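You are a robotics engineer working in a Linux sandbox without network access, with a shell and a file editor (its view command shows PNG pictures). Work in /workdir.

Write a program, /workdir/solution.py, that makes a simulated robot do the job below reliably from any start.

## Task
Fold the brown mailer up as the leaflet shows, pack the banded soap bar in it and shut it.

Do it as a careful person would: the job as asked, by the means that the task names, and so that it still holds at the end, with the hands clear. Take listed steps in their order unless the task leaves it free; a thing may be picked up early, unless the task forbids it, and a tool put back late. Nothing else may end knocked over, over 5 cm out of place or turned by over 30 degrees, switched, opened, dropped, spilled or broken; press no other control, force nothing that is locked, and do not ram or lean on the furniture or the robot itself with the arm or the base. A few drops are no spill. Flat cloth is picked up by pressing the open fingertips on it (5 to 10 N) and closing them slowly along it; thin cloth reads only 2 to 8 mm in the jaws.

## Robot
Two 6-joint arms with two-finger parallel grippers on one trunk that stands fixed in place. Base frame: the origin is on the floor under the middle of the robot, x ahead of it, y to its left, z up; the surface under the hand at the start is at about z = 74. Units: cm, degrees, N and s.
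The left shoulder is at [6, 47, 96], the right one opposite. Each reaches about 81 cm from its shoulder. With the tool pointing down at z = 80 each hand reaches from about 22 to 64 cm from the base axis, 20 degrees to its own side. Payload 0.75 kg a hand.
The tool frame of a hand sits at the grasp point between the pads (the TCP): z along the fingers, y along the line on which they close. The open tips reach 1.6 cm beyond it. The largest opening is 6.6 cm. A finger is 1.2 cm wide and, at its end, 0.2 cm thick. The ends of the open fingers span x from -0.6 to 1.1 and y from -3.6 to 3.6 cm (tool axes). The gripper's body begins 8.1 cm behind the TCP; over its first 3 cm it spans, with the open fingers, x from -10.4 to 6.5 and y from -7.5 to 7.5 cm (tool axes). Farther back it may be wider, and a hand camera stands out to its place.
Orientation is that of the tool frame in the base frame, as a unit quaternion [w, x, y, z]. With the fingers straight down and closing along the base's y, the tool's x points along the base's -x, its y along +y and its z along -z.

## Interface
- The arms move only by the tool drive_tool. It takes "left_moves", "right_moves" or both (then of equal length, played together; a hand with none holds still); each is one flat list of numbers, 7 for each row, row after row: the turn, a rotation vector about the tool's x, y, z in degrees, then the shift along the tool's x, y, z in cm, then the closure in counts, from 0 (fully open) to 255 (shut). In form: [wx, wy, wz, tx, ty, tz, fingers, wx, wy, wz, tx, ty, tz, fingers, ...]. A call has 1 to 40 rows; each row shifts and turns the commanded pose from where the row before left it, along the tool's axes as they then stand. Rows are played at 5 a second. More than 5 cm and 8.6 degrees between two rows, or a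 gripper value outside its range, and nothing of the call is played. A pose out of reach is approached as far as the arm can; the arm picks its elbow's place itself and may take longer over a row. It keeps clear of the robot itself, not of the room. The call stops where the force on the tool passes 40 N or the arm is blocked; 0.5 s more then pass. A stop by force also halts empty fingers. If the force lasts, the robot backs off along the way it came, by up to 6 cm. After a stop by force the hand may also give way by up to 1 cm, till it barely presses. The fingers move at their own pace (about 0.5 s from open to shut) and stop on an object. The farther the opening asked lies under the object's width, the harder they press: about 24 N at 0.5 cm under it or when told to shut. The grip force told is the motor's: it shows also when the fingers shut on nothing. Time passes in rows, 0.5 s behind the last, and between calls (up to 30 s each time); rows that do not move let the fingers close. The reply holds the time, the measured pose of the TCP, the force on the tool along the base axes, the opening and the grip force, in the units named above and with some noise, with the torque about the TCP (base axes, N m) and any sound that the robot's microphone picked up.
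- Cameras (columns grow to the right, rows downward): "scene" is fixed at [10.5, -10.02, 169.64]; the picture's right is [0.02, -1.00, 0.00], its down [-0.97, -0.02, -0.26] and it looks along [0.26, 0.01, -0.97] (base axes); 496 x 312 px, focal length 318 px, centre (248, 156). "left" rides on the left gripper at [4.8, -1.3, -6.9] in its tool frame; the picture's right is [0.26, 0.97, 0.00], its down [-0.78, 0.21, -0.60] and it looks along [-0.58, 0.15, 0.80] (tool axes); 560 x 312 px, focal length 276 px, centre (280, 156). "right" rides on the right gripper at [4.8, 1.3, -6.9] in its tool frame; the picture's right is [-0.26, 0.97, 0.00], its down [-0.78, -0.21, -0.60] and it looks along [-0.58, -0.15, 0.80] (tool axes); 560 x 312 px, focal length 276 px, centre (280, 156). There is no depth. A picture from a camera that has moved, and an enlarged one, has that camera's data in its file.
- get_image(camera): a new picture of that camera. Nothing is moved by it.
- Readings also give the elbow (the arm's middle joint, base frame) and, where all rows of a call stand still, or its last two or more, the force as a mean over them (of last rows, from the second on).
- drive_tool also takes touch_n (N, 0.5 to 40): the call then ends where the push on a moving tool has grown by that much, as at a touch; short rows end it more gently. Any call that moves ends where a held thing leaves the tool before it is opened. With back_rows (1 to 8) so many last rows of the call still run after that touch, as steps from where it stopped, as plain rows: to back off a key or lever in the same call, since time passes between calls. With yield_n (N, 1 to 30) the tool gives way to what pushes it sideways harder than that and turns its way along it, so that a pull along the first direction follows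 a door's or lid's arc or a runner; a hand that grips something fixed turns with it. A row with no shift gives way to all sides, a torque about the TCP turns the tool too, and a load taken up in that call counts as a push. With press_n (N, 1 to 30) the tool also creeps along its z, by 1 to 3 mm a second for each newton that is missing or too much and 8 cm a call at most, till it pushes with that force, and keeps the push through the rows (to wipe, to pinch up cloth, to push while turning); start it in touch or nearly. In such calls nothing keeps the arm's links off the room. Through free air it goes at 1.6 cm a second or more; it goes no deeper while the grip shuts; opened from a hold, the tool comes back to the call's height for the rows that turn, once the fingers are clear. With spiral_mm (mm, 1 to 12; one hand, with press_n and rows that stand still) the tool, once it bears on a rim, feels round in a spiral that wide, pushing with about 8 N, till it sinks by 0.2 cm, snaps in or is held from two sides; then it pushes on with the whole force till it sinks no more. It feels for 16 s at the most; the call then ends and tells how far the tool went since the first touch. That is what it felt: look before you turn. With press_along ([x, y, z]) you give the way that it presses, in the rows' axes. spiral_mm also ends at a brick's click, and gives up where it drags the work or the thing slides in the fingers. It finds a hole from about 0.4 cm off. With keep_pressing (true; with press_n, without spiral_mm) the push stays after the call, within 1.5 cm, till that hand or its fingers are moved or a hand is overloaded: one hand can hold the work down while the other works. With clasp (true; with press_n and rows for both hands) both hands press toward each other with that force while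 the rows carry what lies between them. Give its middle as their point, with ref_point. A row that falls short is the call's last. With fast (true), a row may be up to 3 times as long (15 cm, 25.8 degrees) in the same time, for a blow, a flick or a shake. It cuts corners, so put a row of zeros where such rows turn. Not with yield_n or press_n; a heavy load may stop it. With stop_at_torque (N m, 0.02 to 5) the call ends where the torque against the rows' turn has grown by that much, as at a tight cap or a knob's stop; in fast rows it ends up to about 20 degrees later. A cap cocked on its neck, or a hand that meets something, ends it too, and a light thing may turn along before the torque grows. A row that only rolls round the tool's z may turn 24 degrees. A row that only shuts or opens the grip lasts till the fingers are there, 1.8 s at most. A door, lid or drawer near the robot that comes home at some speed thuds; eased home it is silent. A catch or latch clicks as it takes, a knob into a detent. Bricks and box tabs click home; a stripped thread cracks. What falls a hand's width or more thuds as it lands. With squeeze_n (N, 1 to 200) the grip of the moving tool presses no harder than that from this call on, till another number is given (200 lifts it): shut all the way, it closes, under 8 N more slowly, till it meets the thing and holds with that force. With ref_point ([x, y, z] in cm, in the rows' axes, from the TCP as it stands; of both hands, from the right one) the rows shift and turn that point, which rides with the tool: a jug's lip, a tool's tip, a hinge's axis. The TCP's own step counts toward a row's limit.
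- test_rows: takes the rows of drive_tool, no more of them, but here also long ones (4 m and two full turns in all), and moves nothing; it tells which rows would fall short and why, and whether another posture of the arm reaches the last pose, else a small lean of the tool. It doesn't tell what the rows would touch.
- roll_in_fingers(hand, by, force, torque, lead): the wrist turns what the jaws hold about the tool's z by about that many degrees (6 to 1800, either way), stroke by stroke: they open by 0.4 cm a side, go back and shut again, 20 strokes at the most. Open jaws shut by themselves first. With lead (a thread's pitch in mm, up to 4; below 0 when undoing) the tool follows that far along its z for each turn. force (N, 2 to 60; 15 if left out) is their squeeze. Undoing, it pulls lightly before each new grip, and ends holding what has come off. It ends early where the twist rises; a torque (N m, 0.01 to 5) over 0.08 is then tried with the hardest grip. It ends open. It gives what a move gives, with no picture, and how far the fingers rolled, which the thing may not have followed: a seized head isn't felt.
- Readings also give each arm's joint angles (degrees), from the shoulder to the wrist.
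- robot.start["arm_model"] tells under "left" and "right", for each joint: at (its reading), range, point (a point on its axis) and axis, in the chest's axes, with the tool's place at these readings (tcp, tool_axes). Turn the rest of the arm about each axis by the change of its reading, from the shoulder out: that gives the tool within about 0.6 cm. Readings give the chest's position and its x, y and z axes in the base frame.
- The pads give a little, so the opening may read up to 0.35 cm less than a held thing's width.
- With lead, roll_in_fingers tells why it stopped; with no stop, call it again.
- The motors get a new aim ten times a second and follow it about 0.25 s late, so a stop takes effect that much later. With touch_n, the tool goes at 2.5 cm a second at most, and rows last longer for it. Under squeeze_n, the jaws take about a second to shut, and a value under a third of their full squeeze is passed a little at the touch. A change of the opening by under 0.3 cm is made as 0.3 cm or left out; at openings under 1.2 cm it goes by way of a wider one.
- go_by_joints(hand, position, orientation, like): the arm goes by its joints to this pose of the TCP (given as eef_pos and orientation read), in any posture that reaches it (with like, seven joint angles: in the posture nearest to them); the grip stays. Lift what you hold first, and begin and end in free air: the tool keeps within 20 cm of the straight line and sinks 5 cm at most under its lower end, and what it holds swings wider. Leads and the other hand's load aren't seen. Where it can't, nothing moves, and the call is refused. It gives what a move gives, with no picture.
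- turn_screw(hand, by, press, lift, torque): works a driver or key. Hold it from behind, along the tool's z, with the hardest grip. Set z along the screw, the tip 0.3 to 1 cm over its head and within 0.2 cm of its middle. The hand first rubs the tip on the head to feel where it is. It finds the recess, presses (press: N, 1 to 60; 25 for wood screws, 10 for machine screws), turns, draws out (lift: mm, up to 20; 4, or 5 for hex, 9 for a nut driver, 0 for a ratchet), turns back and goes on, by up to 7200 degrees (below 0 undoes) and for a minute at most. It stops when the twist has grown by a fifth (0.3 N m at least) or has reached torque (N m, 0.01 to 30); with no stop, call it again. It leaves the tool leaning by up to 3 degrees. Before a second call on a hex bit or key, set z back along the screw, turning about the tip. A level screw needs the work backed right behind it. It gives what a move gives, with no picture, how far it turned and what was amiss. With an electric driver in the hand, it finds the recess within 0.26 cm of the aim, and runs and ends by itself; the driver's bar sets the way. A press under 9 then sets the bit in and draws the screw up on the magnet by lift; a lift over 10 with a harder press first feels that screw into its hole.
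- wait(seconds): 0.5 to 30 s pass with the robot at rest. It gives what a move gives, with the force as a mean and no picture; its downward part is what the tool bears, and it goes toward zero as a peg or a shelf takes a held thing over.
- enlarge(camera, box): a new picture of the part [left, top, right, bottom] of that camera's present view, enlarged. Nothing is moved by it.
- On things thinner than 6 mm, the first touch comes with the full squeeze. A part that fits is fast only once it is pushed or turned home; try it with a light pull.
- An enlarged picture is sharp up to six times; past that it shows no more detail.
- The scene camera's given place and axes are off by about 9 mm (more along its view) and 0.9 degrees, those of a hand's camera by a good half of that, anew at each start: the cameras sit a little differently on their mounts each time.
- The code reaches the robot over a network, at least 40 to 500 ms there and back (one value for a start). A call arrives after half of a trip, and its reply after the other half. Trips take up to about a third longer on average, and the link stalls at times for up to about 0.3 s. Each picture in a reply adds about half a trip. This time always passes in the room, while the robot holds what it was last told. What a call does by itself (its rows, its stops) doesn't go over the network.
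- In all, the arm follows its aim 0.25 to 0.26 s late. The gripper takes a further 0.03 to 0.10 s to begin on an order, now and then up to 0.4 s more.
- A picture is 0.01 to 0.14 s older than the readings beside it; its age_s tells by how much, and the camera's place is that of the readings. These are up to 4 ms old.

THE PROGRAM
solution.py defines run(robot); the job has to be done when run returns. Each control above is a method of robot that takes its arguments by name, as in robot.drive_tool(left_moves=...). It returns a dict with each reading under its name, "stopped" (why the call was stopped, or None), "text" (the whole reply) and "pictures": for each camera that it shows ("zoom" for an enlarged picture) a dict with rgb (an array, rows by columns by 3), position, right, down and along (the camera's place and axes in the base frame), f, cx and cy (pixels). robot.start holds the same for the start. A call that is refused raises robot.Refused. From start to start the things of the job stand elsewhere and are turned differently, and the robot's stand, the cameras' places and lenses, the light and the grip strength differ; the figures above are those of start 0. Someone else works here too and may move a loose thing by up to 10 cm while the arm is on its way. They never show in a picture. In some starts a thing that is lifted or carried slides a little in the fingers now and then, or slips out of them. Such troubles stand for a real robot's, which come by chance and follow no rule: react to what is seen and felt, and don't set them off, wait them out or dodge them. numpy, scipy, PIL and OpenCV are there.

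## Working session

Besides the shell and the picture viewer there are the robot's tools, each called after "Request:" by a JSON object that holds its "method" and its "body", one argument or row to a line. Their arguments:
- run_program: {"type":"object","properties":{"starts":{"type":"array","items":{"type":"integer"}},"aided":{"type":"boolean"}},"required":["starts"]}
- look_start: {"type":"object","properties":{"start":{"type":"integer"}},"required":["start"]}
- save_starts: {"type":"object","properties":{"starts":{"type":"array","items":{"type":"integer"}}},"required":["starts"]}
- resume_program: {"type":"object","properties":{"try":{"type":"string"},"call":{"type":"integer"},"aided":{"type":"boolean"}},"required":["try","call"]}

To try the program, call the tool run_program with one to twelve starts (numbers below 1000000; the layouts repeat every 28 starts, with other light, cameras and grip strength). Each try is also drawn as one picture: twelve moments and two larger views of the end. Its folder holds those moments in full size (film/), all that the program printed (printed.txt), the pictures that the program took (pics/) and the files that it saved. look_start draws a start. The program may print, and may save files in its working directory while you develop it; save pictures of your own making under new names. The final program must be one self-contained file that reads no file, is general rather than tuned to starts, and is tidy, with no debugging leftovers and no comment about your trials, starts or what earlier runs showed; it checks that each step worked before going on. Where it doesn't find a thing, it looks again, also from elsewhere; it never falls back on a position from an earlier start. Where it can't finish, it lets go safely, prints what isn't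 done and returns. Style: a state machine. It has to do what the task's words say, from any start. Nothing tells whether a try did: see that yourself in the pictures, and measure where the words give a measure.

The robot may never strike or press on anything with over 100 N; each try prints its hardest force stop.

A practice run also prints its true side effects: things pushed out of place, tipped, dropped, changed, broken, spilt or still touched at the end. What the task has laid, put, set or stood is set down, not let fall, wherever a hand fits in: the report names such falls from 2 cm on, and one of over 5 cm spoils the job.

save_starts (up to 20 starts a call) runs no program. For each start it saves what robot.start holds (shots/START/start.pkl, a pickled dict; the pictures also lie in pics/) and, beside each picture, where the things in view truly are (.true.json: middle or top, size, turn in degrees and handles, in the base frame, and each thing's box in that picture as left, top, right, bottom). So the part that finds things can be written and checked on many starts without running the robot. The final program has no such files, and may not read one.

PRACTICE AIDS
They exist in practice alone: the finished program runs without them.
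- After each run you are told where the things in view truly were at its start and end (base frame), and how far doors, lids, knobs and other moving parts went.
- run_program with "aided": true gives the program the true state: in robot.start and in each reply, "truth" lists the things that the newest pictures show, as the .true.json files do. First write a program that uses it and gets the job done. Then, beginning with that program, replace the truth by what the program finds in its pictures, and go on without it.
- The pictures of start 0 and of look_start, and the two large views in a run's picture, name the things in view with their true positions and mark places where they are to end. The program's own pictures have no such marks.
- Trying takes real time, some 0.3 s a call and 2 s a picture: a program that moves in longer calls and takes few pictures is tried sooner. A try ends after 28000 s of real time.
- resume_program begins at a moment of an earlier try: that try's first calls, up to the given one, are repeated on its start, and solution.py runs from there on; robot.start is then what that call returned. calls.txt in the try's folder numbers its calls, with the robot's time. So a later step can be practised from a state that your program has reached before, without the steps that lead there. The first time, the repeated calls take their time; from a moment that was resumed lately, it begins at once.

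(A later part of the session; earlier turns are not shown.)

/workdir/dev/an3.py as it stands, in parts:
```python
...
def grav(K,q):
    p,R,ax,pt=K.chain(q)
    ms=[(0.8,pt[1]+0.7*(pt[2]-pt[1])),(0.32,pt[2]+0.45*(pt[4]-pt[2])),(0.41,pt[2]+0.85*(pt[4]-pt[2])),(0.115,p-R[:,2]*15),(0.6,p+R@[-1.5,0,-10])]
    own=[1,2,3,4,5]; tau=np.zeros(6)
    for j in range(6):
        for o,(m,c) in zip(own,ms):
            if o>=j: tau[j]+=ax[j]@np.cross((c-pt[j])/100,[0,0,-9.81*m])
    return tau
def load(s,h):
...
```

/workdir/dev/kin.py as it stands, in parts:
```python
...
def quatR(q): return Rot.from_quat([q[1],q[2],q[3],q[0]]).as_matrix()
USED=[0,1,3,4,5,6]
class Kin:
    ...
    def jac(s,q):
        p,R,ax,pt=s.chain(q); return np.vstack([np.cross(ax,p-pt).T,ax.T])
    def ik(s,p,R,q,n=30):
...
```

```bash
cd /workdir; cat > dev/an4.py <<'E'
import pickle,sys; sys.path.insert(0,'/workdir/dev')
from kin import *; from an3 import grav
np.set_printoptions(precision=2,suppress=True,linewidth=200)
for s in (5,8):
  D=pickle.load(open(f'/workdir/runs/011_start{s}/log.pkl','rb'))
  for h in('left','right'):
    K=Kin(D['start'],h); prev=None; n=0; rows=[]
    for d in D['log']:
        if d['h']!=h: continue
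        r=d['r']; q=np.array(r[h+'_joint angles'])[USED]; p=np.array(r[h+'_eef_pos']); R=quatR(r[h+'_orientation'])
        if d['kind']=='gbj' or n>3: 
            pass
        qm=K.ik(p,R,q); qc=K.ik(*d['cmd'],q); n+=1
        J=K.jac(qm); tau=J[:3].T@np.array(r[h+'_ft_force'])/100
        if prev is not None:
            rows.append((d['kind'],qc-prev[0],qm-prev[1],qc-qm,tau,grav(K,qm)))
            if s==5 and h=='left' and n<26: print(d['kind'].ljust(5),'dq',qc-prev[0],'lag',qc-qm,'tau',tau[:3],'g',grav(K,qm)[1:5])
        prev=(qc,qm)
    rows=rows[4:]
    # regress on settled samples where the joint moved
    sg=np.zeros(6); S=[]
    for k,dqc,dqm,lag,tau,g in rows:
        mv=np.abs(dqm)>0.5; sg=np.where(mv,np.sign(dqm),sg if k in('w1','w2') else 0)
        if k in('w2','small'): S.append((sg.copy(),lag,g,tau))
    print(s,h)
    for j in range(6):
        X=np.array([[x[0][j],x[2][j],1] for x in S if x[0][j]!=0]); y=np.array([x[1][j] for x in S if x[0][j]!=0]); t=np.array([x[3][j] for x in S if x[0][j]!=0])
        c=np.linalg.lstsq(X,y,rcond=1e-3)[0]; c2=np.linalg.lstsq(X,t,rcond=1e-3)[0]
        print('   j',j,len(y),'fric,grav,const',c,'sd',np.round((y-X@c).std(),2),'tau',c2,np.round((t-X@c2).std(),2))
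E
python3 dev/an4.py
```

```text
fin   dq [-10.63 -22.51  43.91   0.   -22.38 -10.41] lag [-0.03 -0.9   0.15 -0.08  0.19  0.23] tau [ 0.08  0.1  -3.65] g [5.11 3.23 0.05 0.06]
gbj   dq [ 0.  0.  0.  0. -0. -0.] lag [-0.03 -0.85 -0.21 -0.07  0.32  0.23] tau [ 0.12 -0.23 -2.37] g [5.1  3.22 0.05 0.06]
gbj   dq [0. 0. 0. 0. 0. 0.] lag [-0.03 -0.83 -0.25 -0.07  0.35  0.23] tau [ 0.15 -0.67 -2.76] g [5.1  3.22 0.05 0.06]
gbj   dq [ 0.  0.  0.  0. -0.  0.] lag [-0.02 -0.78 -0.34 -0.07  0.39  0.25] tau [ 0.07 -0.18 -2.04] g [5.09 3.21 0.05 0.06]
big   dq [-1.89  6.17 -4.03 14.12 -7.16 47.42] lag [-0.04 -0.06 -0.93  0.13 -0.17  0.62] tau [ 0.72 -0.33  2.08] g [ 5.55  3.14 -0.04  0.03]
w1    dq [-0.  0. -0. -0.  0.  0.] lag [-0.03 -0.11 -0.84  0.15 -0.2   0.51] tau [ 0.7  -0.7   1.56] g [ 5.56  3.14 -0.04  0.03]
w2    dq [ 0. -0.  0. -0. -0.  0.] lag [-0.01 -0.1  -0.84  0.09 -0.12  0.58] tau [ 0.07 -0.4   1.66] g [ 5.56  3.14 -0.04  0.03]
small dq [ 1.83  0.16 -1.75 -0.41  1.15  2.33] lag [ 0.16 -0.18 -1.   -0.11  0.33  0.5 ] tau [0.33 0.99 3.6 ] g [ 5.62  3.19 -0.04  0.04]
small dq [ 0.39  0.24 -1.23 -0.18  0.87  0.68] lag [ 0.36 -0.12 -1.05 -0.25  0.24  0.6 ] tau [0.06 0.93 3.9 ] g [ 5.67  3.21 -0.04  0.04]
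small dq [ 0.09 -1.57  0.47 -0.16  1.05  0.39] lag [ 0.14 -1.54 -0.48 -0.08  0.11  0.17] tau [-0.45  1.75 -0.93] g [ 5.65  3.21 -0.04  0.03]
big   dq [ -9.15  15.43 -16.35  -8.46  -2.63 -29.5 ] lag [ 0.06 -0.09 -1.07 -0.26 -0.23 -0.03] tau [0.45 0.27 3.33] g [7.04 3.35 0.03 0.12]
w1    dq [ 0. -0.  0.  0. -0. -0.] lag [ 0.02 -0.18 -0.98 -0.14  0.   -0.12] tau [0.66 0.22 3.14] g [7.05 3.35 0.03 0.12]
w2    dq [-0. -0.  0.  0. -0. -0.] lag [ 0.03 -0.29 -0.76 -0.05 -0.2  -0.05] tau [0.37 0.63 3.3 ] g [7.06 3.35 0.03 0.12]
small dq [ 1.71  0.49  0.4  -0.27 -1.02  1.77] lag [ 0.05 -0.19 -0.37 -0.01 -0.19 -0.22] tau [ 0.13 -2.21 -1.83] g [7.09 3.34 0.04 0.13]
small dq [ 0.07 -1.15  1.4   0.   -0.25  0.05] lag [ 0.13 -1.32 -0.39 -0.1  -0.11 -0.12] tau [ 0.15 -0.85 -3.64] g [7.04 3.29 0.03 0.12]
small dq [-0.42 -1.08 -0.12  0.01  1.23 -0.34] lag [-0.13 -1.8  -0.66 -0.13  0.33 -0.33] tau [ 0.03  1.66 -1.95] g [7.   3.3  0.03 0.11]
big   dq [13.8  -1.4  -1.95  3.88  9.19 -0.87] lag [ 0.41 -1.68 -1.36  0.19  0.54  0.23] tau [0.1  3.2  1.68] g [ 6.87  3.31 -0.    0.04]
w1    dq [ 0.  0. -0. -0.  0.  0.] lag [ 0.38 -1.6  -1.32  0.23  0.58  0.17] tau [-0.28  2.6   1.11] g [ 6.87  3.31 -0.    0.05]
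w2    dq [ 0.  0. -0. -0.  0.  0.] lag [ 0.37 -1.52 -1.3   0.28  0.64  0.14] tau [0.31 2.73 1.33] g [ 6.87  3.32 -0.    0.05]
small dq [ 1.01  1.27 -3.7  -0.21  2.27  1.41] lag [ 0.18 -0.3  -1.75  0.03  0.7   0.  ] tau [0.23 1.64 3.54] g [ 6.96  3.4  -0.    0.06]
small dq [-0.64  0.43 -0.97  0.01  0.62 -0.56] lag [-0.07  0.03 -1.64 -0.01  0.66 -0.37] tau [0.99 1.48 4.32] g [ 6.99  3.42 -0.    0.06]
small dq [ 0.87  1.39 -1.94 -0.08  0.42  0.97] lag [ 0.07  0.08 -1.55  0.08  0.55 -0.17] tau [0.57 1.36 4.42] g [ 7.11  3.44 -0.    0.06]
big   dq [ -14.34   -5.31   16.75   16.81  -14.11 -124.78] lag [ 0.04 -1.2  -0.28  0.05 -0.03  0.01] tau [-0.48 -0.34 -2.58] g [ 6.56  3.23 -0.24  0.07]
w1    dq [ 0. -0.  0.  0. -0. -0.] lag [ 0.04 -1.17 -0.32  0.05 -0.02  0.02] tau [-0.2   0.53 -1.17] g [ 6.56  3.23 -0.24  0.07]
5 left
   j 0 55 fric,grav,const [0.12 0.   0.05] sd 0.13 tau [ 0.13  0.   -0.21] 0.74
   j 1 45 fric,grav,const [ 0.67 -0.1  -0.28] sd 0.16 tau [-0.68  0.47 -2.37] 0.81
   j 2 69 fric,grav,const [ 0.37 -0.3   0.54] sd 0.29 tau [-2.91 -0.05  0.29] 1.05
   j 3 37 fric,grav,const [ 0.12 -0.63  0.11] sd 0.27 tau [ 0.21  0.01 -0.02] 0.24
   j 4 67 fric,grav,const [ 0.21 -0.42 -0.05] sd 0.28 tau [ 0.9   1.81 -0.12] 1.58
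   j 5 65 fric,grav,const [ 0.12 -4.13 -0.13] sd 0.31 tau [0. 0. 0.] 0.0
5 right
   j 0 54 fric,grav,const [ 0.09  0.   -0.05] sd 0.15 tau [-0.01  0.   -0.16] 0.71
   j 1 47 fric,grav,const [ 0.65 -0.12 -0.05] sd 0.34 tau [-0.24  0.12 -0.19] 0.85
   j 2 64 fric,grav,const [ 0.31 -0.31  0.49] sd 0.22 tau [-3.19 -0.71  2.5 ] 1.0
   j 3 35 fric,grav,const [ 0.08 -0.28 -0.03] sd 0.41 tau [0.19 0.57 0.06] 0.25
   j 4 53 fric,grav,const [ 0.12 -1.16  0.22] sd 0.23 tau [ 1.14  1.6  -0.03] 1.66
   j 5 56 fric,grav,const [0.11 3.91 0.  ] sd 0.26 tau [ 0. -0.  0.] 0.0
8 left
   j 0 54 fric,grav,const [0.11 0.   0.04] sd 0.13 tau [ 0.04  0.   -0.16] 0.72
   j 1 49 fric,grav,const [ 0.63 -0.19  0.23] sd 0.16 tau [-0.47  0.36 -1.84] 0.88
   j 2 68 fric,grav,const [ 0.34  0.13 -0.69] sd 0.27 tau [-3.1  -0.21  0.84] 1.11
   j 3 40 fric,grav,const [ 0.1  -0.81  0.15] sd 0.41 tau [0.23 0.36 0.  ] 0.28
   j 4 67 fric,grav,const [ 0.09 -0.94 -0.08] sd 0.22 tau [ 0.91  1.89 -0.18] 1.66
   j 5 63 fric,grav,const [ 0.21 -1.79 -0.25] sd 0.42 tau [ 0. -0.  0.] 0.0
8 right
   j 0 56 fric,grav,const [ 0.06  0.   -0.03] sd 0.12 tau [-0.15  0.   -0.17] 0.7
   j 1 50 fric,grav,const [ 0.62 -0.1  -0.17] sd 0.25 tau [-0.38  0.1  -0.16] 0.87
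   j 2 65 fric,grav,const [ 0.29 -0.65  1.53] sd 0.21 tau [-2.91 -1.2   4.07] 1.03
   j 3 32 fric,grav,const [0.15 0.59 0.13] sd 0.34 tau [0.17 0.76 0.09] 0.24
   j 4 56 fric,grav,const [ 0.17 -0.77  0.24] sd 0.19 tau [ 1.08  1.66 -0.04] 1.56
   j 5 58 fric,grav,const [ 0.17  9.32 -0.1 ] sd 0.3 tau [ 0.   -0.01  0.  ] 0.0
```

```bash
cd /workdir; cat > dev/core.py <<'E'
import cv2
import numpy as np
from scipy import ndimage
from scipy.optimize import least_squares
from scipy.spatial.transform import Rotation

HANDS = ("left", "right")
SIDE = {"left": 1, "right": -1}
TABLE = 74.0
UP = np.array([0.0, 0.0, 1.0])


class Trouble(Exception):
    """A step did not come out as it should."""


# ---------------------------------------------------------------- geometry

def vec(*values):
    return np.array(values, float)


def unit(v):
    v = np.asarray(v, float)
    return v / np.linalg.norm(v)


def cross(a, b):
    return a[..., [1, 2, 0]] * b[..., [2, 0, 1]] - a[..., [2, 0, 1]] * b[..., [1, 2, 0]]


def turn(rotvec):
    """Rotation matrix of a rotation vector given in degrees."""
    x, y, z = rotvec
    size = (x * x + y * y + z * z) ** 0.5
    if size < 1e-9:
        return np.eye(3)
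    k = np.array([[0, -z, y], [z, 0, -x], [-y, x, 0]]) / size
    angle = np.radians(size)
    return np.eye(3) + np.sin(angle) * k + (1 - np.cos(angle)) * (k @ k)


def rotvec(R):
    """Rotation vector, in degrees, of a rotation matrix."""
    v = vec(R[2, 1] - R[1, 2], R[0, 2] - R[2, 0], R[1, 0] - R[0, 1]) / 2
    sine, cosine = np.sqrt(v @ v), (R[0, 0] + R[1, 1] + R[2, 2] - 1) / 2
    if cosine < -0.9:
        return np.degrees(Rotation.from_matrix(R).as_rotvec())
    return np.degrees(v * (np.arctan2(sine, cosine) / sine if sine > 1e-9 else 1.0))


def rx(a):
    return turn((a, 0, 0))


def ry(a):
    return turn((0, a, 0))


def rz(a):
    return turn((0, 0, a))


def sin(a):
    return np.sin(np.radians(a))


def cos(a):
    return np.cos(np.radians(a))


def wrap(a):
    return (a + 180.0) % 360.0 - 180.0


def tool_axes(z, x):
    """Tool frame with the fingers along z and its x axis as near to x as can be."""
    z = unit(z)
    x = np.asarray(x, float)
    x = unit(x - z * (x @ z))
    return np.column_stack([x, cross(z, x), z])


DOWN = tool_axes((0, 0, -1), (-1, 0, 0))


# ---------------------------------------------------------------- arms

JOINTS = [0, 1, 3, 4, 5, 6]
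FRICTION = vec(0.10, 0.62, 0.34, 0.10, 0.13, 0.13)       # lag of each joint, degrees
STIFFNESS = vec(43, 265, 227, 10.4, 37, 10.4) * 1.5      # N m / rad
FULL_GAP = 6.6
OPEN, SHUT = 0, 255
TIP = vec(0.45, 0.0, 1.6)                                # end of the shut fingers, tool axes


def finger_tip(finger, gap=FULL_GAP):
    """End of the pad of the finger on the tool's +y (1) or -y (-1) side."""
    return TIP + vec(0, finger * gap / 2, 0)


def closure(gap):
    return float(np.clip(SHUT * (1 - gap / FULL_GAP), OPEN, SHUT))


class Aim:
    """Where the tool point `at` is to be, the tool's axes, the closure, and the push there (N)."""

    def __init__(self, point, R, grip=None, at=TIP, push=(0, 0, 0)):
        self.point, self.R, self.grip = np.array(point, float), R, grip
        self.at, self.push = np.array(at, float), np.array(push, float)

    @property
    def tcp(self):
        return self.point - self.R @ self.at

    def but(self, shift=(0, 0, 0), **changes):
        fields = dict(point=self.point + shift, R=self.R, grip=self.grip, at=self.at, push=self.push)
        return Aim(**{**fields, **changes})


class Arm:
    """One arm: its kinematics, its calibration, and what it was last told."""

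    def __init__(self, name, start):
        model = start["arm_model"][name]
        chest = vec(*start["chest position"])
        self.name = name
        self.zero = vec(*model["at"])[JOINTS]
        self.limits = np.array(model["range"], float)[JOINTS]
        self.axes = np.array([unit(model["axis"][j]) for j in JOINTS])
        self.points = np.array(model["point"], float)[JOINTS] + chest
        self.home = (vec(*model["tcp"]) + chest, Rotation.from_matrix(np.array(model["tool_axes"]).T).as_matrix())
        self.offsets, self.shift = np.zeros(6), np.zeros(3)     # true angles and base against the readings
        self.bias = np.zeros(6)                                 # command less reading, without friction
        self.read(start)
        self.command = self.chain(self.q)[:2]
        self.aim = Aim(*self.pose(), OPEN, at=(0, 0, 0))
        self.goal = self.q.copy()

    def read(self, reply):
        w, x, y, z = reply[self.name + "_orientation"]
        angles = vec(*reply[self.name + "_joint angles"])[JOINTS]
        self.q = self.solve(vec(*reply[self.name + "_eef_pos"]), Rotation.from_quat([x, y, z, w]).as_matrix(), angles)
        self.gap = reply[self.name + "_finger_gap"]
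        self.force = vec(*reply[self.name + "_ft_force"])

    def chain(self, q):
        R, t = np.eye(3), np.zeros(3)
        axes, points = np.empty((6, 3)), np.empty((6, 3))
        for j in range(6):
            axes[j], points[j] = R @ self.axes[j], R @ self.points[j] + t
            R = R @ turn(self.axes[j] * (q[j] - self.zero[j]))
            t = points[j] - R @ self.points[j]
        return R @ self.home[0] + t, R @ self.home[1], axes, points

    def solve(self, p, R, q):
        q = np.array(q, float)
        for _ in range(30):
            p1, R1, axes, points = self.chain(q)
            error = np.concatenate([p - p1, 20 * np.radians(rotvec(R @ R1.T))])
            if error @ error < 1e-5:
                break
            J = np.vstack([cross(axes, p1 - points).T, 20 * axes.T])
            step = np.linalg.solve(J.T @ J + 0.01 * np.eye(6), J.T @ error)
            q += np.degrees(step * min(1.0, 0.4 / max(np.abs(step).max(), 1e-9)))
        return q

    def pose(self, q=None):
        """True pose of the TCP at these joint readings."""
        p, R = self.chain((self.q if q is None else q) + self.offsets)[:2]
        return p + self.shift, R

    def where(self, at=None):
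        p, R = self.pose()
        return p + R @ (self.aim.at if at is None else at)

    def miss(self):
        """From the aim to where its tool point truly is."""
        return self.where() - self.aim.point

    def readings_for(self, p, R, near):
        q = self.solve(p - self.shift, R, near + self.offsets) - self.offsets
        beyond = (q < self.limits[:, 0] + 2) | (q > self.limits[:, 1] - 2)
        if beyond.any() or np.linalg.norm(self.pose(q)[0] - p) > 0.1:
            raise Trouble(f"the {self.name} hand does not reach {np.round(p, 1)}")
        return q

    def give(self, q, at, push):
        """How far the joints yield to their own weight and to a push at a tool point (degrees)."""
        p, R, axes, points = self.chain(q)
        levers = cross(axes, p + R @ at - points) / 100
        sag = cross(axes, p - 10 * R[:, 2] - points)[:, 2] * vec(0, 0.017, 0.02, 0.04, 0.05, 0)
        return np.degrees(levers @ push / STIFFNESS) + sag


class Hands:
    """Both arms, driven along true poses with their friction and sag made up for."""

    def __init__(self, robot):
        self.robot = robot
        self.arms = {name: Arm(name, robot.start) for name in HANDS}
        for arm in self.arms.values():
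            arm.bias = -arm.give(arm.q, TIP, np.zeros(3))
        self.heard = []

    def __getitem__(self, name):
        return self.arms[name]

    def _take(self, reply):
        self.reply = reply
        for arm in self.arms.values():
            arm.read(reply)

    def _trace(self, ways, step):
        """Joint readings, tool point, push and closure for every row of the ways."""
        rows = {name: [] for name in ways}
        last = {name: self[name].aim for name in ways}
        q = {name: self[name].goal for name in ways}
        for i in range(max(len(way) for way in ways.values())):
            legs, count = {}, 1
            for name, way in ways.items():
                a, b = last[name], way[min(i, len(way) - 1)]
                b = b.but(grip=a.grip) if b.grip is None else b
                begin, swing = a.tcp + a.R @ b.at, rotvec(a.R.T @ b.R)
                legs[name], last[name] = (a, b, begin, swing), b
                count = max(count, np.linalg.norm(b.point - begin) / step, np.linalg.norm(swing) / min(6.5, 6 * step))
            count = int(np.ceil(count - 1e-6))
            for name, (a, b, begin, swing) in legs.items():
                for f in np.arange(1, count + 1) / count:
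                    R = a.R @ turn(swing * f)
                    q[name] = self[name].readings_for(begin + (b.point - begin) * f - R @ b.at, R, q[name])
                    rows[name].append((q[name], b.at, a.push + (b.push - a.push) * f, a.grip + (b.grip - a.grip) * f))
        return rows, last

    def _play(self, commands, **options):
        """Send commanded poses (p, R, closure), as many for each hand, as rows."""
        count = len(next(iter(commands.values())))
        for first in range(0, count, 40):
            moves, ends = {}, {}
            for name, poses in commands.items():
                (p0, R0), flat = self[name].command, []
                for p, R, grip in poses[first:first + 40]:
                    flat += [*rotvec(R0.T @ R), *(R0.T @ (p - p0)), grip]
                    p0, R0 = p, R
                moves[name + "_moves"], ends[name] = [float(v) for v in flat], (p0, R0)
            self._take(self.robot.drive_tool(**moves, **options))
            if self.reply["stopped"]:
                for name in commands:
                    self._restart(self[name])
                raise Trouble(f"a move was stopped: {self.reply['stopped']}")
            for name in commands:
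                self[name].command = ends[name]

    @staticmethod
    def _restart(arm):
        """After a stop the command is where the hand is."""
        arm.command, arm.goal = arm.chain(arm.q)[:2], arm.q.copy()
        arm.aim = Aim(*arm.pose(), arm.aim.grip, at=(0, 0, 0))
        arm.bias = -arm.give(arm.q, TIP, np.zeros(3))

    def move(self, ways, step=3.0, free=True, dwell=1, **options):
        """Move each named hand through its aims, `step` cm a row. In free air the miss is learnt."""
        ways = {name: [way] if isinstance(way, Aim) else list(way) for name, way in ways.items()}
        rows, last = self._trace(ways, step)
        commands, slip = {}, {}
        for name, trace in rows.items():
            arm, poses = self[name], []
            before, slip[name] = arm.q if free else arm.goal, np.zeros(6)
            for q, at, push, grip in trace:
                slip[name] = np.clip(slip[name] + (q - before) / 0.05, -1, 1)
                rest, before = q + arm.bias + arm.give(q, at, push), q
                poses.append((*arm.chain(rest + FRICTION * slip[name])[:2], grip))
            commands[name] = poses + poses[-1:] * dwell + [(*arm.chain(rest)[:2], grip)]
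        self._play(commands, **options)
        for name, trace in rows.items():
            arm = self[name]
            arm.aim, arm.goal = last[name], trace[-1][0]
            if free:
                arm.bias += np.clip(arm.goal - arm.q, -1.5, 1.5) * np.where(np.abs(slip[name]) > 0.9, 0.8, 0.4)

    def settle(self, *names, within=0.1):
        """Bring hands that stand in free air onto their aims."""
        for _ in range(5):
            off = [name for name in names if np.linalg.norm(self[name].miss()) > within]
            if not off:
                return
            self.move({name: self[name].aim for name in off})
E
cat > dev/dbg.py <<'E'

# ---------------------------------------------------------------- development aids
import pickle, time
from PIL import Image
np.set_printoptions(precision=2,suppress=True,linewidth=200)
SHORT={'left':'L','right':'R','front':'f','back':'b','wall':'w','ear':'e','outer':'o','inner':'i','top':'t','lid':'lid','wing':'w','tuck':'tuck','flap':''}
class Truth:
    def __init__(s,robot): s.robot=robot; s.ang={}; s.th={}; s.n=0; s.sc=None; s.take(robot.start)
    def take(s,r):
        s.fresh={}; names=[]
        for t in r.get('truth',[]):
            s.th[t['name']]=t; names.append(t['name'])
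            if 'now' in t:
                k=''.join(SHORT[w] for w in t['name'].split()[2:]); s.fresh[k]=t['now']
            if t['name']=='brown mailer':
                s.c=np.array(t['centre']); s.yaw=t['yaw']+90; s.tilt=t['tilt']
        s.ang.update(s.fresh)
        # finer yaw from the hinge lines of the base
        piv={'brown mailer left outer wall':(0,8.82),'brown mailer right outer wall':(0,-8.82),'brown mailer back wall':(5.14,0),'brown mailer front wall':(-5.15,0)}
        if 'brown mailer' in names:
            A=[(0,0)]+[piv[n] for n in names if n in piv]; B=[s.c[:2]]+[s.th[n]['pivot'][:2] for n in names if n in piv]
            if len(A)>2:
                A=np.array(A,float);B=np.array(B,float); a=A-A.mean(0); b=B-B.mean(0)
                y=np.degrees(np.arctan2((a[:,0]*b[:,1]-a[:,1]*b[:,0]).sum(),(a*b).sum())); s.yaw=s.yaw+float(np.clip(wrap(y-s.yaw),-.5,.5))
    def look(s,tag='',P=(0,0,3),half=12,cam=None,keys=None,quiet=False):
        s.n+=1
        if cam: r=s.robot.get_image(camera=cam); p=r['pictures'][cam]
        else:
            if s.sc is None: s.sc={k:v for k,v in s.robot.get_image(camera='scene')['pictures']['scene'].items() if k!='rgb'}
            c=s.sc; q=s.W(P)-c['position']; d=q@c['along']; u=c['cx']+c['f']*(q@c['right'])/d; v=c['cy']+c['f']*(q@c['down'])/d; h=half*c['f']/d
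            r=s.robot.enlarge(camera='scene',box=[int(round(b)) for b in(max(0,u-h*1.59),max(0,v-h),min(496,u+h*1.59),min(312,v+h))]); p=r['pictures']['zoom']
        Image.fromarray(p['rgb']).save(f'v_{s.n:03d}_{tag}.png'); s.take(r)
        if not quiet: print(f'[{s.n}]',tag,'M',s.c,round(s.yaw,1),s.tilt,' '.join(f'{k}={v:.0f}' for k,v in sorted(s.fresh.items()) if (k in keys if keys else abs(v)>0.6)))
    def W(s,p): return np.array([s.c[0],s.c[1],74.0])+rz(s.yaw)@np.array(p,float)
    def D(s,R): return rz(s.yaw)@R
def show(H,tag,*names):
    for n in names or HANDS:
        a=H[n]; print('  ',tag,n[0],'at',a.where(),'miss',a.miss(),'dq',a.goal-a.q,'F',a.force,'gap',a.gap)
E
cat > dev/e6.py <<'E'
def run(robot):
    H=Hands(robot); T=Truth(robot); rng=np.random.default_rng(2)
    H.move({'left':Aim([32,22,92],DOWN),'right':Aim([32,-25,92],DOWN)})
    E=[];E2=[];E3=[]
    for n in range(12):
        tg={}
        for h,sg in SIDE.items():
            while True:
                tilt=rng.uniform(0,50); az=rng.uniform(-40,40); roll=rng.uniform(-70,70)
                R=rz(az)@rx(-sg*tilt)@rz(-az+roll)@DOWN
                p=np.array([rng.uniform(32,48),sg*rng.uniform(9,22),rng.uniform(84,90)])
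                try: q=H[h].readings_for(p-R@TIP,R,H[h].q)
                except Trouble: continue
                if q[2]>25 and q[4]>15 and q[4]<115: break
            tg[h]=Aim(p,R)
        H.move(tg); E.append([H[h].miss() for h in HANDS]); t=H.reply['clock']
        H.settle(*HANDS); E2.append([H[h].miss() for h in HANDS]); t=H.reply['clock']-t
        for k in range(3):
            H.move({h:H[h].aim.but(unit(rng.normal(size=3))*[1.5,0.4,3][k]) for h in HANDS},step=0.5); E3.append([H[h].miss() for h in HANDS])
        print(n,np.ravel(E[-1]),np.ravel(E2[-1]),round(t,1),H['left'].bias)
    for e in(E,E2,E3): print(np.sqrt((np.array(e)**2).mean((0,1))),np.abs(e).max())
E
cat dev/core.py dev/dbg.py dev/e6.py > solution.py
```

```text
(no output)
```

Request:
{"method": "run_program", "body": {
  "starts": [5],
  "aided": true
}}

```text
start 5: the program ran to its end; ended at 151 s after 82 calls; force stops 0; side effects: none; picture: runs/012_start5/film.png
truly, at the start (base frame, cm): brown mailer middle [32.4, -4.2, 74.1], turned -85.0 degrees; banded soap bar middle [46.8, -27.5, 75.5], turned 14.0 degrees; brown mailer inside top [32.8, -4.1, 74.3], turned -85.0 degrees; brown mailer left outer wall middle [31.4, 7.4, 74.1], turned to -0.0 degrees (shut 90.0, open 0.0); brown mailer left wall top middle [31.1, 10.5, 74.1], turned to -0.0 degrees (shut 90.0, open 0.0); brown mailer left back ear middle [39.2, 7.2, 74.1], turned to 0.0 degrees (shut 90.0, open 0.0); brown mailer left inner wall middle [30.8, 13.5, 74.1], turned to -0.0 degrees (shut 90.0, open 0.0); brown mailer left front ear middle [23.7, 5.9, 74.1], turned to -0.0 degrees (shut 90.0, open 0.0); guest soap middle [44.8, -37.0, 76.7], turned -93.0 degrees; brown mailer back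 wall middle [40.3, -3.5, 74.1], turned to -0.0 degrees (shut 90.0, open 0.0); guest soap middle [38.8, -37.0, 76.7], turned -88.0 degrees; brown mailer left lid wing middle [47.2, 6.8, 74.1], turned to 0.0 degrees (shut 90.0, open 0.0); brown mailer front wall middle [24.5, -4.8, 74.1], turned to 0.0 degrees (shut 90.0, open 0.0); guest soap middle [32.8, -37.0, 76.7], turned -92.0 degrees; brown mailer lid middle [48.0, -2.8, 74.1], turned to -0.0 degrees (shut 90.0, open 0.0); brown mailer right inner wall middle [33.9, -21.8, 74.1], turned to -0.0 degrees (shut 90.0, open 0.0)
truly, at the end (base frame, cm): brown mailer middle [32.4, -4.2, 74.1], turned -85.0 degrees; banded soap bar middle [46.8, -27.5, 75.5], turned 14.0 degrees; brown mailer inside top [32.8, -4.1, 74.3], turned -85.0 degrees; brown mailer left inner wall middle [30.8, 13.5, 74.1], turned to -0.0 degrees (shut 90.0, open 0.0); brown mailer left wall top middle [31.1, 10.5, 74.1], turned to -0.0 degrees (shut 90.0, open 0.0); brown mailer right outer wall middle [33.4, -15.7, 74.1], turned to -0.0 degrees (shut 90.0, open 0.0); brown mailer right inner wall middle [33.9, -21.8, 74.1], turned to -0.0 degrees (shut 90.0, open 0.0); brown mailer left outer wall middle [31.4, 7.4, 74.1], turned to -0.0 degrees (shut 90.0, open 0.0); brown mailer right back ear middle [41.0, -14.2, 74.1], turned to 0.0 degrees (shut 90.0, open 0.0); brown mailer left back ear middle [39.2, 7.2, 74.1], turned to 0.0 degrees (shut 90.0, open 0.0); brown mailer right front ear middle [25.6, -15.5, 74.1], turned to -0.0 degrees (shut 90.0, open 0.0); brown mailer left front ear middle [23.7, 5.9, 74.1], turned to -0.0 degrees (shut 90.0, open 0.0); brown mailer back wall middle [40.3, -3.5, 74.1], turned to -0.0 degrees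 (shut 90.0, open 0.0); brown mailer right lid wing middle [48.9, -12.5, 74.1], turned to 0.0 degrees (shut 90.0, open 0.0); brown mailer left lid wing middle [47.2, 6.8, 74.1], turned to 0.0 degrees (shut 90.0, open 0.0); brown mailer front wall middle [24.5, -4.8, 74.1], turned to 0.0 degrees (shut 90.0, open 0.0)
truly, parts that move: brown mailer left outer wall turns from 90 (shut) to 0 (open) degrees: -0 at the start, -0 to -0 on the way, -0 at the end; brown mailer left wall top turns from 90 (shut) to 0 (open) degrees: -0 at the start, -0 to -0 on the way, -0 at the end; brown mailer left back ear turns from 90 (shut) to 0 (open) degrees: 0 at the start, 0 to 0 on the way, 0 at the end; brown mailer left inner wall turns from 90 (shut) to 0 (open) degrees: -0 at the start, -0 to -0 on the way, -0 at the end; brown mailer left front ear turns from 90 (shut) to 0 (open) degrees: -0 at the start, -0 to -0 on the way, -0 at the end; brown mailer back wall turns from 90 (shut) to 0 (open) degrees: -0 at the start, -0 to -0 on the way, -0 at the end; brown mailer left lid wing turns from 90 (shut) to 0 (open) degrees: 0 at the start, 0 to 0 on the way, 0 at the end; brown mailer front wall turns from 90 (shut) to 0 (open) degrees: 0 at the start, 0 to 0 on the way, 0 at the end
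0 [-0.39  0.01  0.18  0.3  -0.22  0.18] [-0.04 -0.02 -0.01  0.02  0.   -0.05] 4.1 [-0.04  0.87  0.06 -0.17  0.38  0.14]
1 [ 0.06  0.02  0.12 -0.09  0.09  0.11] [-0.01 -0.03  0.07 -0.19  0.02 -0.03] 6.7 [ 0.05  0.44  0.44 -0.39  0.07  0.23]
2 [-0.02 -0.    0.36  0.05 -0.07  0.04] [ 0.05  0.01 -0.04  0.03  0.06  0.  ] 6.8 [ 0.02  1.18  0.06  0.11  0.27 -0.16]
3 [-0.23 -0.07 -0.39 -0.05 -0.09  0.22] [-0.04 -0.05 -0.01  0.03 -0.02  0.02] 2.7 [ 0.14  0.55  0.44 -0.43  0.06  0.2 ]
4 [-0.27 -0.06  0.18  0.07 -0.11  0.32] [-0.04  0.06  0.01  0.03  0.07  0.03] 1.4 [ 0.18  0.85  0.25 -0.4   0.07  0.14]
5 [-0.02 -0.02  0.24  0.07  0.04  0.39] [-0.03 -0.03 -0.07 -0.04 -0.02 -0.04] 2.7 [-0.01  0.8   0.62 -0.31 -0.02  0.04]
6 [-0.27 -0.   -0.14 -0.03 -0.08  0.18] [-0.03  0.02 -0.05  0.01  0.02 -0.03] 4.1 [-0.07  0.88  0.12 -0.9  -0.24  0.32]
7 [ 0.35  0.05  0.29  0.1  -0.01  0.26] [-0.02 -0.01  0.06 -0.02 -0.08 -0.02] 2.7 [-0.08  0.81  0.34 -0.27 -0.02  0.09]
8 [-0.04 -0.01  0.13 -0.38  0.43  0.06] [ 0.   -0.05  0.02 -0.02  0.01 -0.08] 6.8 [ 0.03  0.41  0.5  -0.6  -0.24  0.04]
9 [-0.25  0.04 -0.07  0.01 -0.09  0.07] [-0.05  0.    0.05 -0.04  0.02  0.07] 2.7 [-0.2   0.82  0.06 -0.66 -0.05 -0.07]
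10 [ 0.26 -0.15  0.11 -0.12  0.02  0.18] [ 0.08  0.03  0.02  0.04 -0.02 -0.04] 2.7 [-0.24  0.8   0.5  -0.02 -0.01 -0.75]
11 [ 0.06 -0.03 -0.05  0.13  0.09  0.17] [ 0.06 -0.04 -0.05 -0.02 -0.02  0.02] 1.6 [-0.39  0.96  0.12 -0.08  0.09 -0.63]
[0.19 0.12 0.21] 0.4314500987530874
[0.05 0.04 0.04] 0.18860366810684326
[0.1  0.1  0.19] 0.6031268891398724
```

```bash
cd /workdir; ls; ls dev; wc -l dev/*.py; cat dev/core.py
```

```text
dev
geo1.py
pics
rect.py
runs
sheet.py
shots
solution.py
start0
an1.py
an2.py
an3.py
an4.py
core.py
dbg.py
e1.py
e2.py
e3.py
e4.py
e5.py
e6.py
kin.py
lib0.py
vis0.py
   16 dev/an1.py
   26 dev/an2.py
   42 dev/an3.py
   29 dev/an4.py
  288 dev/core.py
   38 dev/dbg.py
   10 dev/e1.py
   19 dev/e2.py
   12 dev/e3.py
   32 dev/e4.py
   28 dev/e5.py
   21 dev/e6.py
   33 dev/kin.py
  112 dev/lib0.py
   71 dev/vis0.py
  777 total
import cv2
import numpy as np
from scipy import ndimage
from scipy.optimize import least_squares
from scipy.spatial.transform import Rotation

HANDS = ("left", "right")
SIDE = {"left": 1, "right": -1}
TABLE = 74.0
UP = np.array([0.0, 0.0, 1.0])


class Trouble(Exception):
    """A step did not come out as it should."""


# ---------------------------------------------------------------- geometry

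def vec(*values):
    return np.array(values, float)


def unit(v):
    v = np.asarray(v, float)
    return v / np.linalg.norm(v)


def cross(a, b):
    return a[..., [1, 2, 0]] * b[..., [2, 0, 1]] - a[..., [2, 0, 1]] * b[..., [1, 2, 0]]


def turn(rotvec):
    """Rotation matrix of a rotation vector given in degrees."""
    x, y, z = rotvec
    size = (x * x + y * y + z * z) ** 0.5
    if size < 1e-9:
        return np.eye(3)
    k = np.array([[0, -z, y], [z, 0, -x], [-y, x, 0]]) / size
    angle = np.radians(size)
    return np.eye(3) + np.sin(angle) * k + (1 - np.cos(angle)) * (k @ k)


def rotvec(R):
    """Rotation vector, in degrees, of a rotation matrix."""
    v = vec(R[2, 1] - R[1, 2], R[0, 2] - R[2, 0], R[1, 0] - R[0, 1]) / 2
    sine, cosine = np.sqrt(v @ v), (R[0, 0] + R[1, 1] + R[2, 2] - 1) / 2
    if cosine < -0.9:
        return np.degrees(Rotation.from_matrix(R).as_rotvec())
    return np.degrees(v * (np.arctan2(sine, cosine) / sine if sine > 1e-9 else 1.0))


def rx(a):
    return turn((a, 0, 0))


def ry(a):
    return turn((0, a, 0))


def rz(a):
    return turn((0, 0, a))


def sin(a):
    return np.sin(np.radians(a))


def cos(a):
    return np.cos(np.radians(a))


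def wrap(a):
    return (a + 180.0) % 360.0 - 180.0


def tool_axes(z, x):
    """Tool frame with the fingers along z and its x axis as near to x as can be."""
    z = unit(z)
    x = np.asarray(x, float)
    x = unit(x - z * (x @ z))
    return np.column_stack([x, cross(z, x), z])


DOWN = tool_axes((0, 0, -1), (-1, 0, 0))


# ---------------------------------------------------------------- arms

JOINTS = [0, 1, 3, 4, 5, 6]
FRICTION = vec(0.10, 0.62, 0.34, 0.10, 0.13, 0.13)       # lag of each joint, degrees
STIFFNESS = vec(43, 265, 227, 10.4, 37, 10.4) * 1.5      # N m / rad
FULL_GAP = 6.6
OPEN, SHUT = 0, 255
TIP = vec(0.45, 0.0, 1.6)                                # end of the shut fingers, tool axes


def finger_tip(finger, gap=FULL_GAP):
    """End of the pad of the finger on the tool's +y (1) or -y (-1) side."""
    return TIP + vec(0, finger * gap / 2, 0)


def closure(gap):
    return float(np.clip(SHUT * (1 - gap / FULL_GAP), OPEN, SHUT))


class Aim:
    """Where the tool point `at` is to be, the tool's axes, the closure, and the push there (N)."""

    def __init__(self, point, R, grip=None, at=TIP, push=(0, 0, 0)):
        self.point, self.R, self.grip = np.array(point, float), R, grip
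        self.at, self.push = np.array(at, float), np.array(push, float)

    @property
    def tcp(self):
        return self.point - self.R @ self.at

    def but(self, shift=(0, 0, 0), **changes):
        fields = dict(point=self.point + shift, R=self.R, grip=self.grip, at=self.at, push=self.push)
        return Aim(**{**fields, **changes})


class Arm:
    """One arm: its kinematics, its calibration, and what it was last told."""

    def __init__(self, name, start):
        model = start["arm_model"][name]
        chest = vec(*start["chest position"])
        self.name = name
        self.zero = vec(*model["at"])[JOINTS]
        self.limits = np.array(model["range"], float)[JOINTS]
        self.axes = np.array([unit(model["axis"][j]) for j in JOINTS])
        self.points = np.array(model["point"], float)[JOINTS] + chest
        self.home = (vec(*model["tcp"]) + chest, Rotation.from_matrix(np.array(model["tool_axes"]).T).as_matrix())
        self.offsets, self.shift = np.zeros(6), np.zeros(3)     # true angles and base against the readings
        self.bias = np.zeros(6)                                 # command less reading, without friction
        self.read(start)
        self.command = self.chain(self.q)[:2]
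        self.aim = Aim(*self.pose(), OPEN, at=(0, 0, 0))
        self.goal = self.q.copy()

    def read(self, reply):
        w, x, y, z = reply[self.name + "_orientation"]
        angles = vec(*reply[self.name + "_joint angles"])[JOINTS]
        self.q = self.solve(vec(*reply[self.name + "_eef_pos"]), Rotation.from_quat([x, y, z, w]).as_matrix(), angles)
        self.gap = reply[self.name + "_finger_gap"]
        self.force = vec(*reply[self.name + "_ft_force"])

    def chain(self, q):
        R, t = np.eye(3), np.zeros(3)
        axes, points = np.empty((6, 3)), np.empty((6, 3))
        for j in range(6):
            axes[j], points[j] = R @ self.axes[j], R @ self.points[j] + t
            R = R @ turn(self.axes[j] * (q[j] - self.zero[j]))
            t = points[j] - R @ self.points[j]
        return R @ self.home[0] + t, R @ self.home[1], axes, points

    def solve(self, p, R, q):
        q = np.array(q, float)
        for _ in range(30):
            p1, R1, axes, points = self.chain(q)
            error = np.concatenate([p - p1, 20 * np.radians(rotvec(R @ R1.T))])
            if error @ error < 1e-5:
                break
            J = np.vstack([cross(axes, p1 - points).T, 20 * axes.T])
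            step = np.linalg.solve(J.T @ J + 0.01 * np.eye(6), J.T @ error)
            q += np.degrees(step * min(1.0, 0.4 / max(np.abs(step).max(), 1e-9)))
        return q

    def pose(self, q=None):
        """True pose of the TCP at these joint readings."""
        p, R = self.chain((self.q if q is None else q) + self.offsets)[:2]
        return p + self.shift, R

    def where(self, at=None):
        p, R = self.pose()
        return p + R @ (self.aim.at if at is None else at)

    def miss(self):
        """From the aim to where its tool point truly is."""
        return self.where() - self.aim.point

    def readings_for(self, p, R, near):
        q = self.solve(p - self.shift, R, near + self.offsets) - self.offsets
        beyond = (q < self.limits[:, 0] + 2) | (q > self.limits[:, 1] - 2)
        if beyond.any() or np.linalg.norm(self.pose(q)[0] - p) > 0.1:
            raise Trouble(f"the {self.name} hand does not reach {np.round(p, 1)}")
        return q

    def give(self, q, at, push):
        """How far the joints yield to their own weight and to a push at a tool point (degrees)."""
        p, R, axes, points = self.chain(q)
        levers = cross(axes, p + R @ at - points) / 100
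        sag = cross(axes, p - 10 * R[:, 2] - points)[:, 2] * vec(0, 0.017, 0.02, 0.04, 0.05, 0)
        return np.degrees(levers @ push / STIFFNESS) + sag


class Hands:
    """Both arms, driven along true poses with their friction and sag made up for."""

    def __init__(self, robot):
        self.robot = robot
        self.arms = {name: Arm(name, robot.start) for name in HANDS}
        for arm in self.arms.values():
            arm.bias = -arm.give(arm.q, TIP, np.zeros(3))
        self.heard = []

    def __getitem__(self, name):
        return self.arms[name]

    def _take(self, reply):
        self.reply = reply
        for arm in self.arms.values():
            arm.read(reply)

    def _trace(self, ways, step):
        """Joint readings, tool point, push and closure for every row of the ways."""
        rows = {name: [] for name in ways}
        last = {name: self[name].aim for name in ways}
        q = {name: self[name].goal for name in ways}
        for i in range(max(len(way) for way in ways.values())):
            legs, count = {}, 1
            for name, way in ways.items():
                a, b = last[name], way[min(i, len(way) - 1)]
                b = b.but(grip=a.grip) if b.grip is None else b
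                begin, swing = a.tcp + a.R @ b.at, rotvec(a.R.T @ b.R)
                legs[name], last[name] = (a, b, begin, swing), b
                count = max(count, np.linalg.norm(b.point - begin) / step, np.linalg.norm(swing) / min(6.5, 6 * step))
            count = int(np.ceil(count - 1e-6))
            for name, (a, b, begin, swing) in legs.items():
                for f in np.arange(1, count + 1) / count:
                    R = a.R @ turn(swing * f)
                    q[name] = self[name].readings_for(begin + (b.point - begin) * f - R @ b.at, R, q[name])
                    rows[name].append((q[name], b.at, a.push + (b.push - a.push) * f, a.grip + (b.grip - a.grip) * f))
        return rows, last

    def _play(self, commands, **options):
        """Send commanded poses (p, R, closure), as many for each hand, as rows."""
        count = len(next(iter(commands.values())))
        for first in range(0, count, 40):
            moves, ends = {}, {}
            for name, poses in commands.items():
                (p0, R0), flat = self[name].command, []
                for p, R, grip in poses[first:first + 40]:
                    flat += [*rotvec(R0.T @ R), *(R0.T @ (p - p0)), grip]
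                    p0, R0 = p, R
                moves[name + "_moves"], ends[name] = [float(v) for v in flat], (p0, R0)
            self._take(self.robot.drive_tool(**moves, **options))
            if self.reply["stopped"]:
                for name in commands:
                    self._restart(self[name])
                raise Trouble(f"a move was stopped: {self.reply['stopped']}")
            for name in commands:
                self[name].command = ends[name]

    @staticmethod
    def _restart(arm):
        """After a stop the command is where the hand is."""
        arm.command, arm.goal = arm.chain(arm.q)[:2], arm.q.copy()
        arm.aim = Aim(*arm.pose(), arm.aim.grip, at=(0, 0, 0))
        arm.bias = -arm.give(arm.q, TIP, np.zeros(3))

    def move(self, ways, step=3.0, free=True, dwell=1, **options):
        """Move each named hand through its aims, `step` cm a row. In free air the miss is learnt."""
        ways = {name: [way] if isinstance(way, Aim) else list(way) for name, way in ways.items()}
        rows, last = self._trace(ways, step)
        commands, slip = {}, {}
        for name, trace in rows.items():
            arm, poses = self[name], []
            before, slip[name] = arm.q if free else arm.goal, np.zeros(6)
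            for q, at, push, grip in trace:
                slip[name] = np.clip(slip[name] + (q - before) / 0.05, -1, 1)
                rest, before = q + arm.bias + arm.give(q, at, push), q
                poses.append((*arm.chain(rest + FRICTION * slip[name])[:2], grip))
            commands[name] = poses + poses[-1:] * dwell + [(*arm.chain(rest)[:2], grip)]
        self._play(commands, **options)
        for name, trace in rows.items():
            arm = self[name]
            arm.aim, arm.goal = last[name], trace[-1][0]
            if free:
                arm.bias += np.clip(arm.goal - arm.q, -1.5, 1.5) * np.where(np.abs(slip[name]) > 0.9, 0.8, 0.4)

    def settle(self, *names, within=0.1):
        """Bring hands that stand in free air onto their aims."""
        for _ in range(5):
            off = [name for name in names if np.linalg.norm(self[name].miss()) > within]
            if not off:
                return
            self.move({name: self[name].aim for name in off})
```

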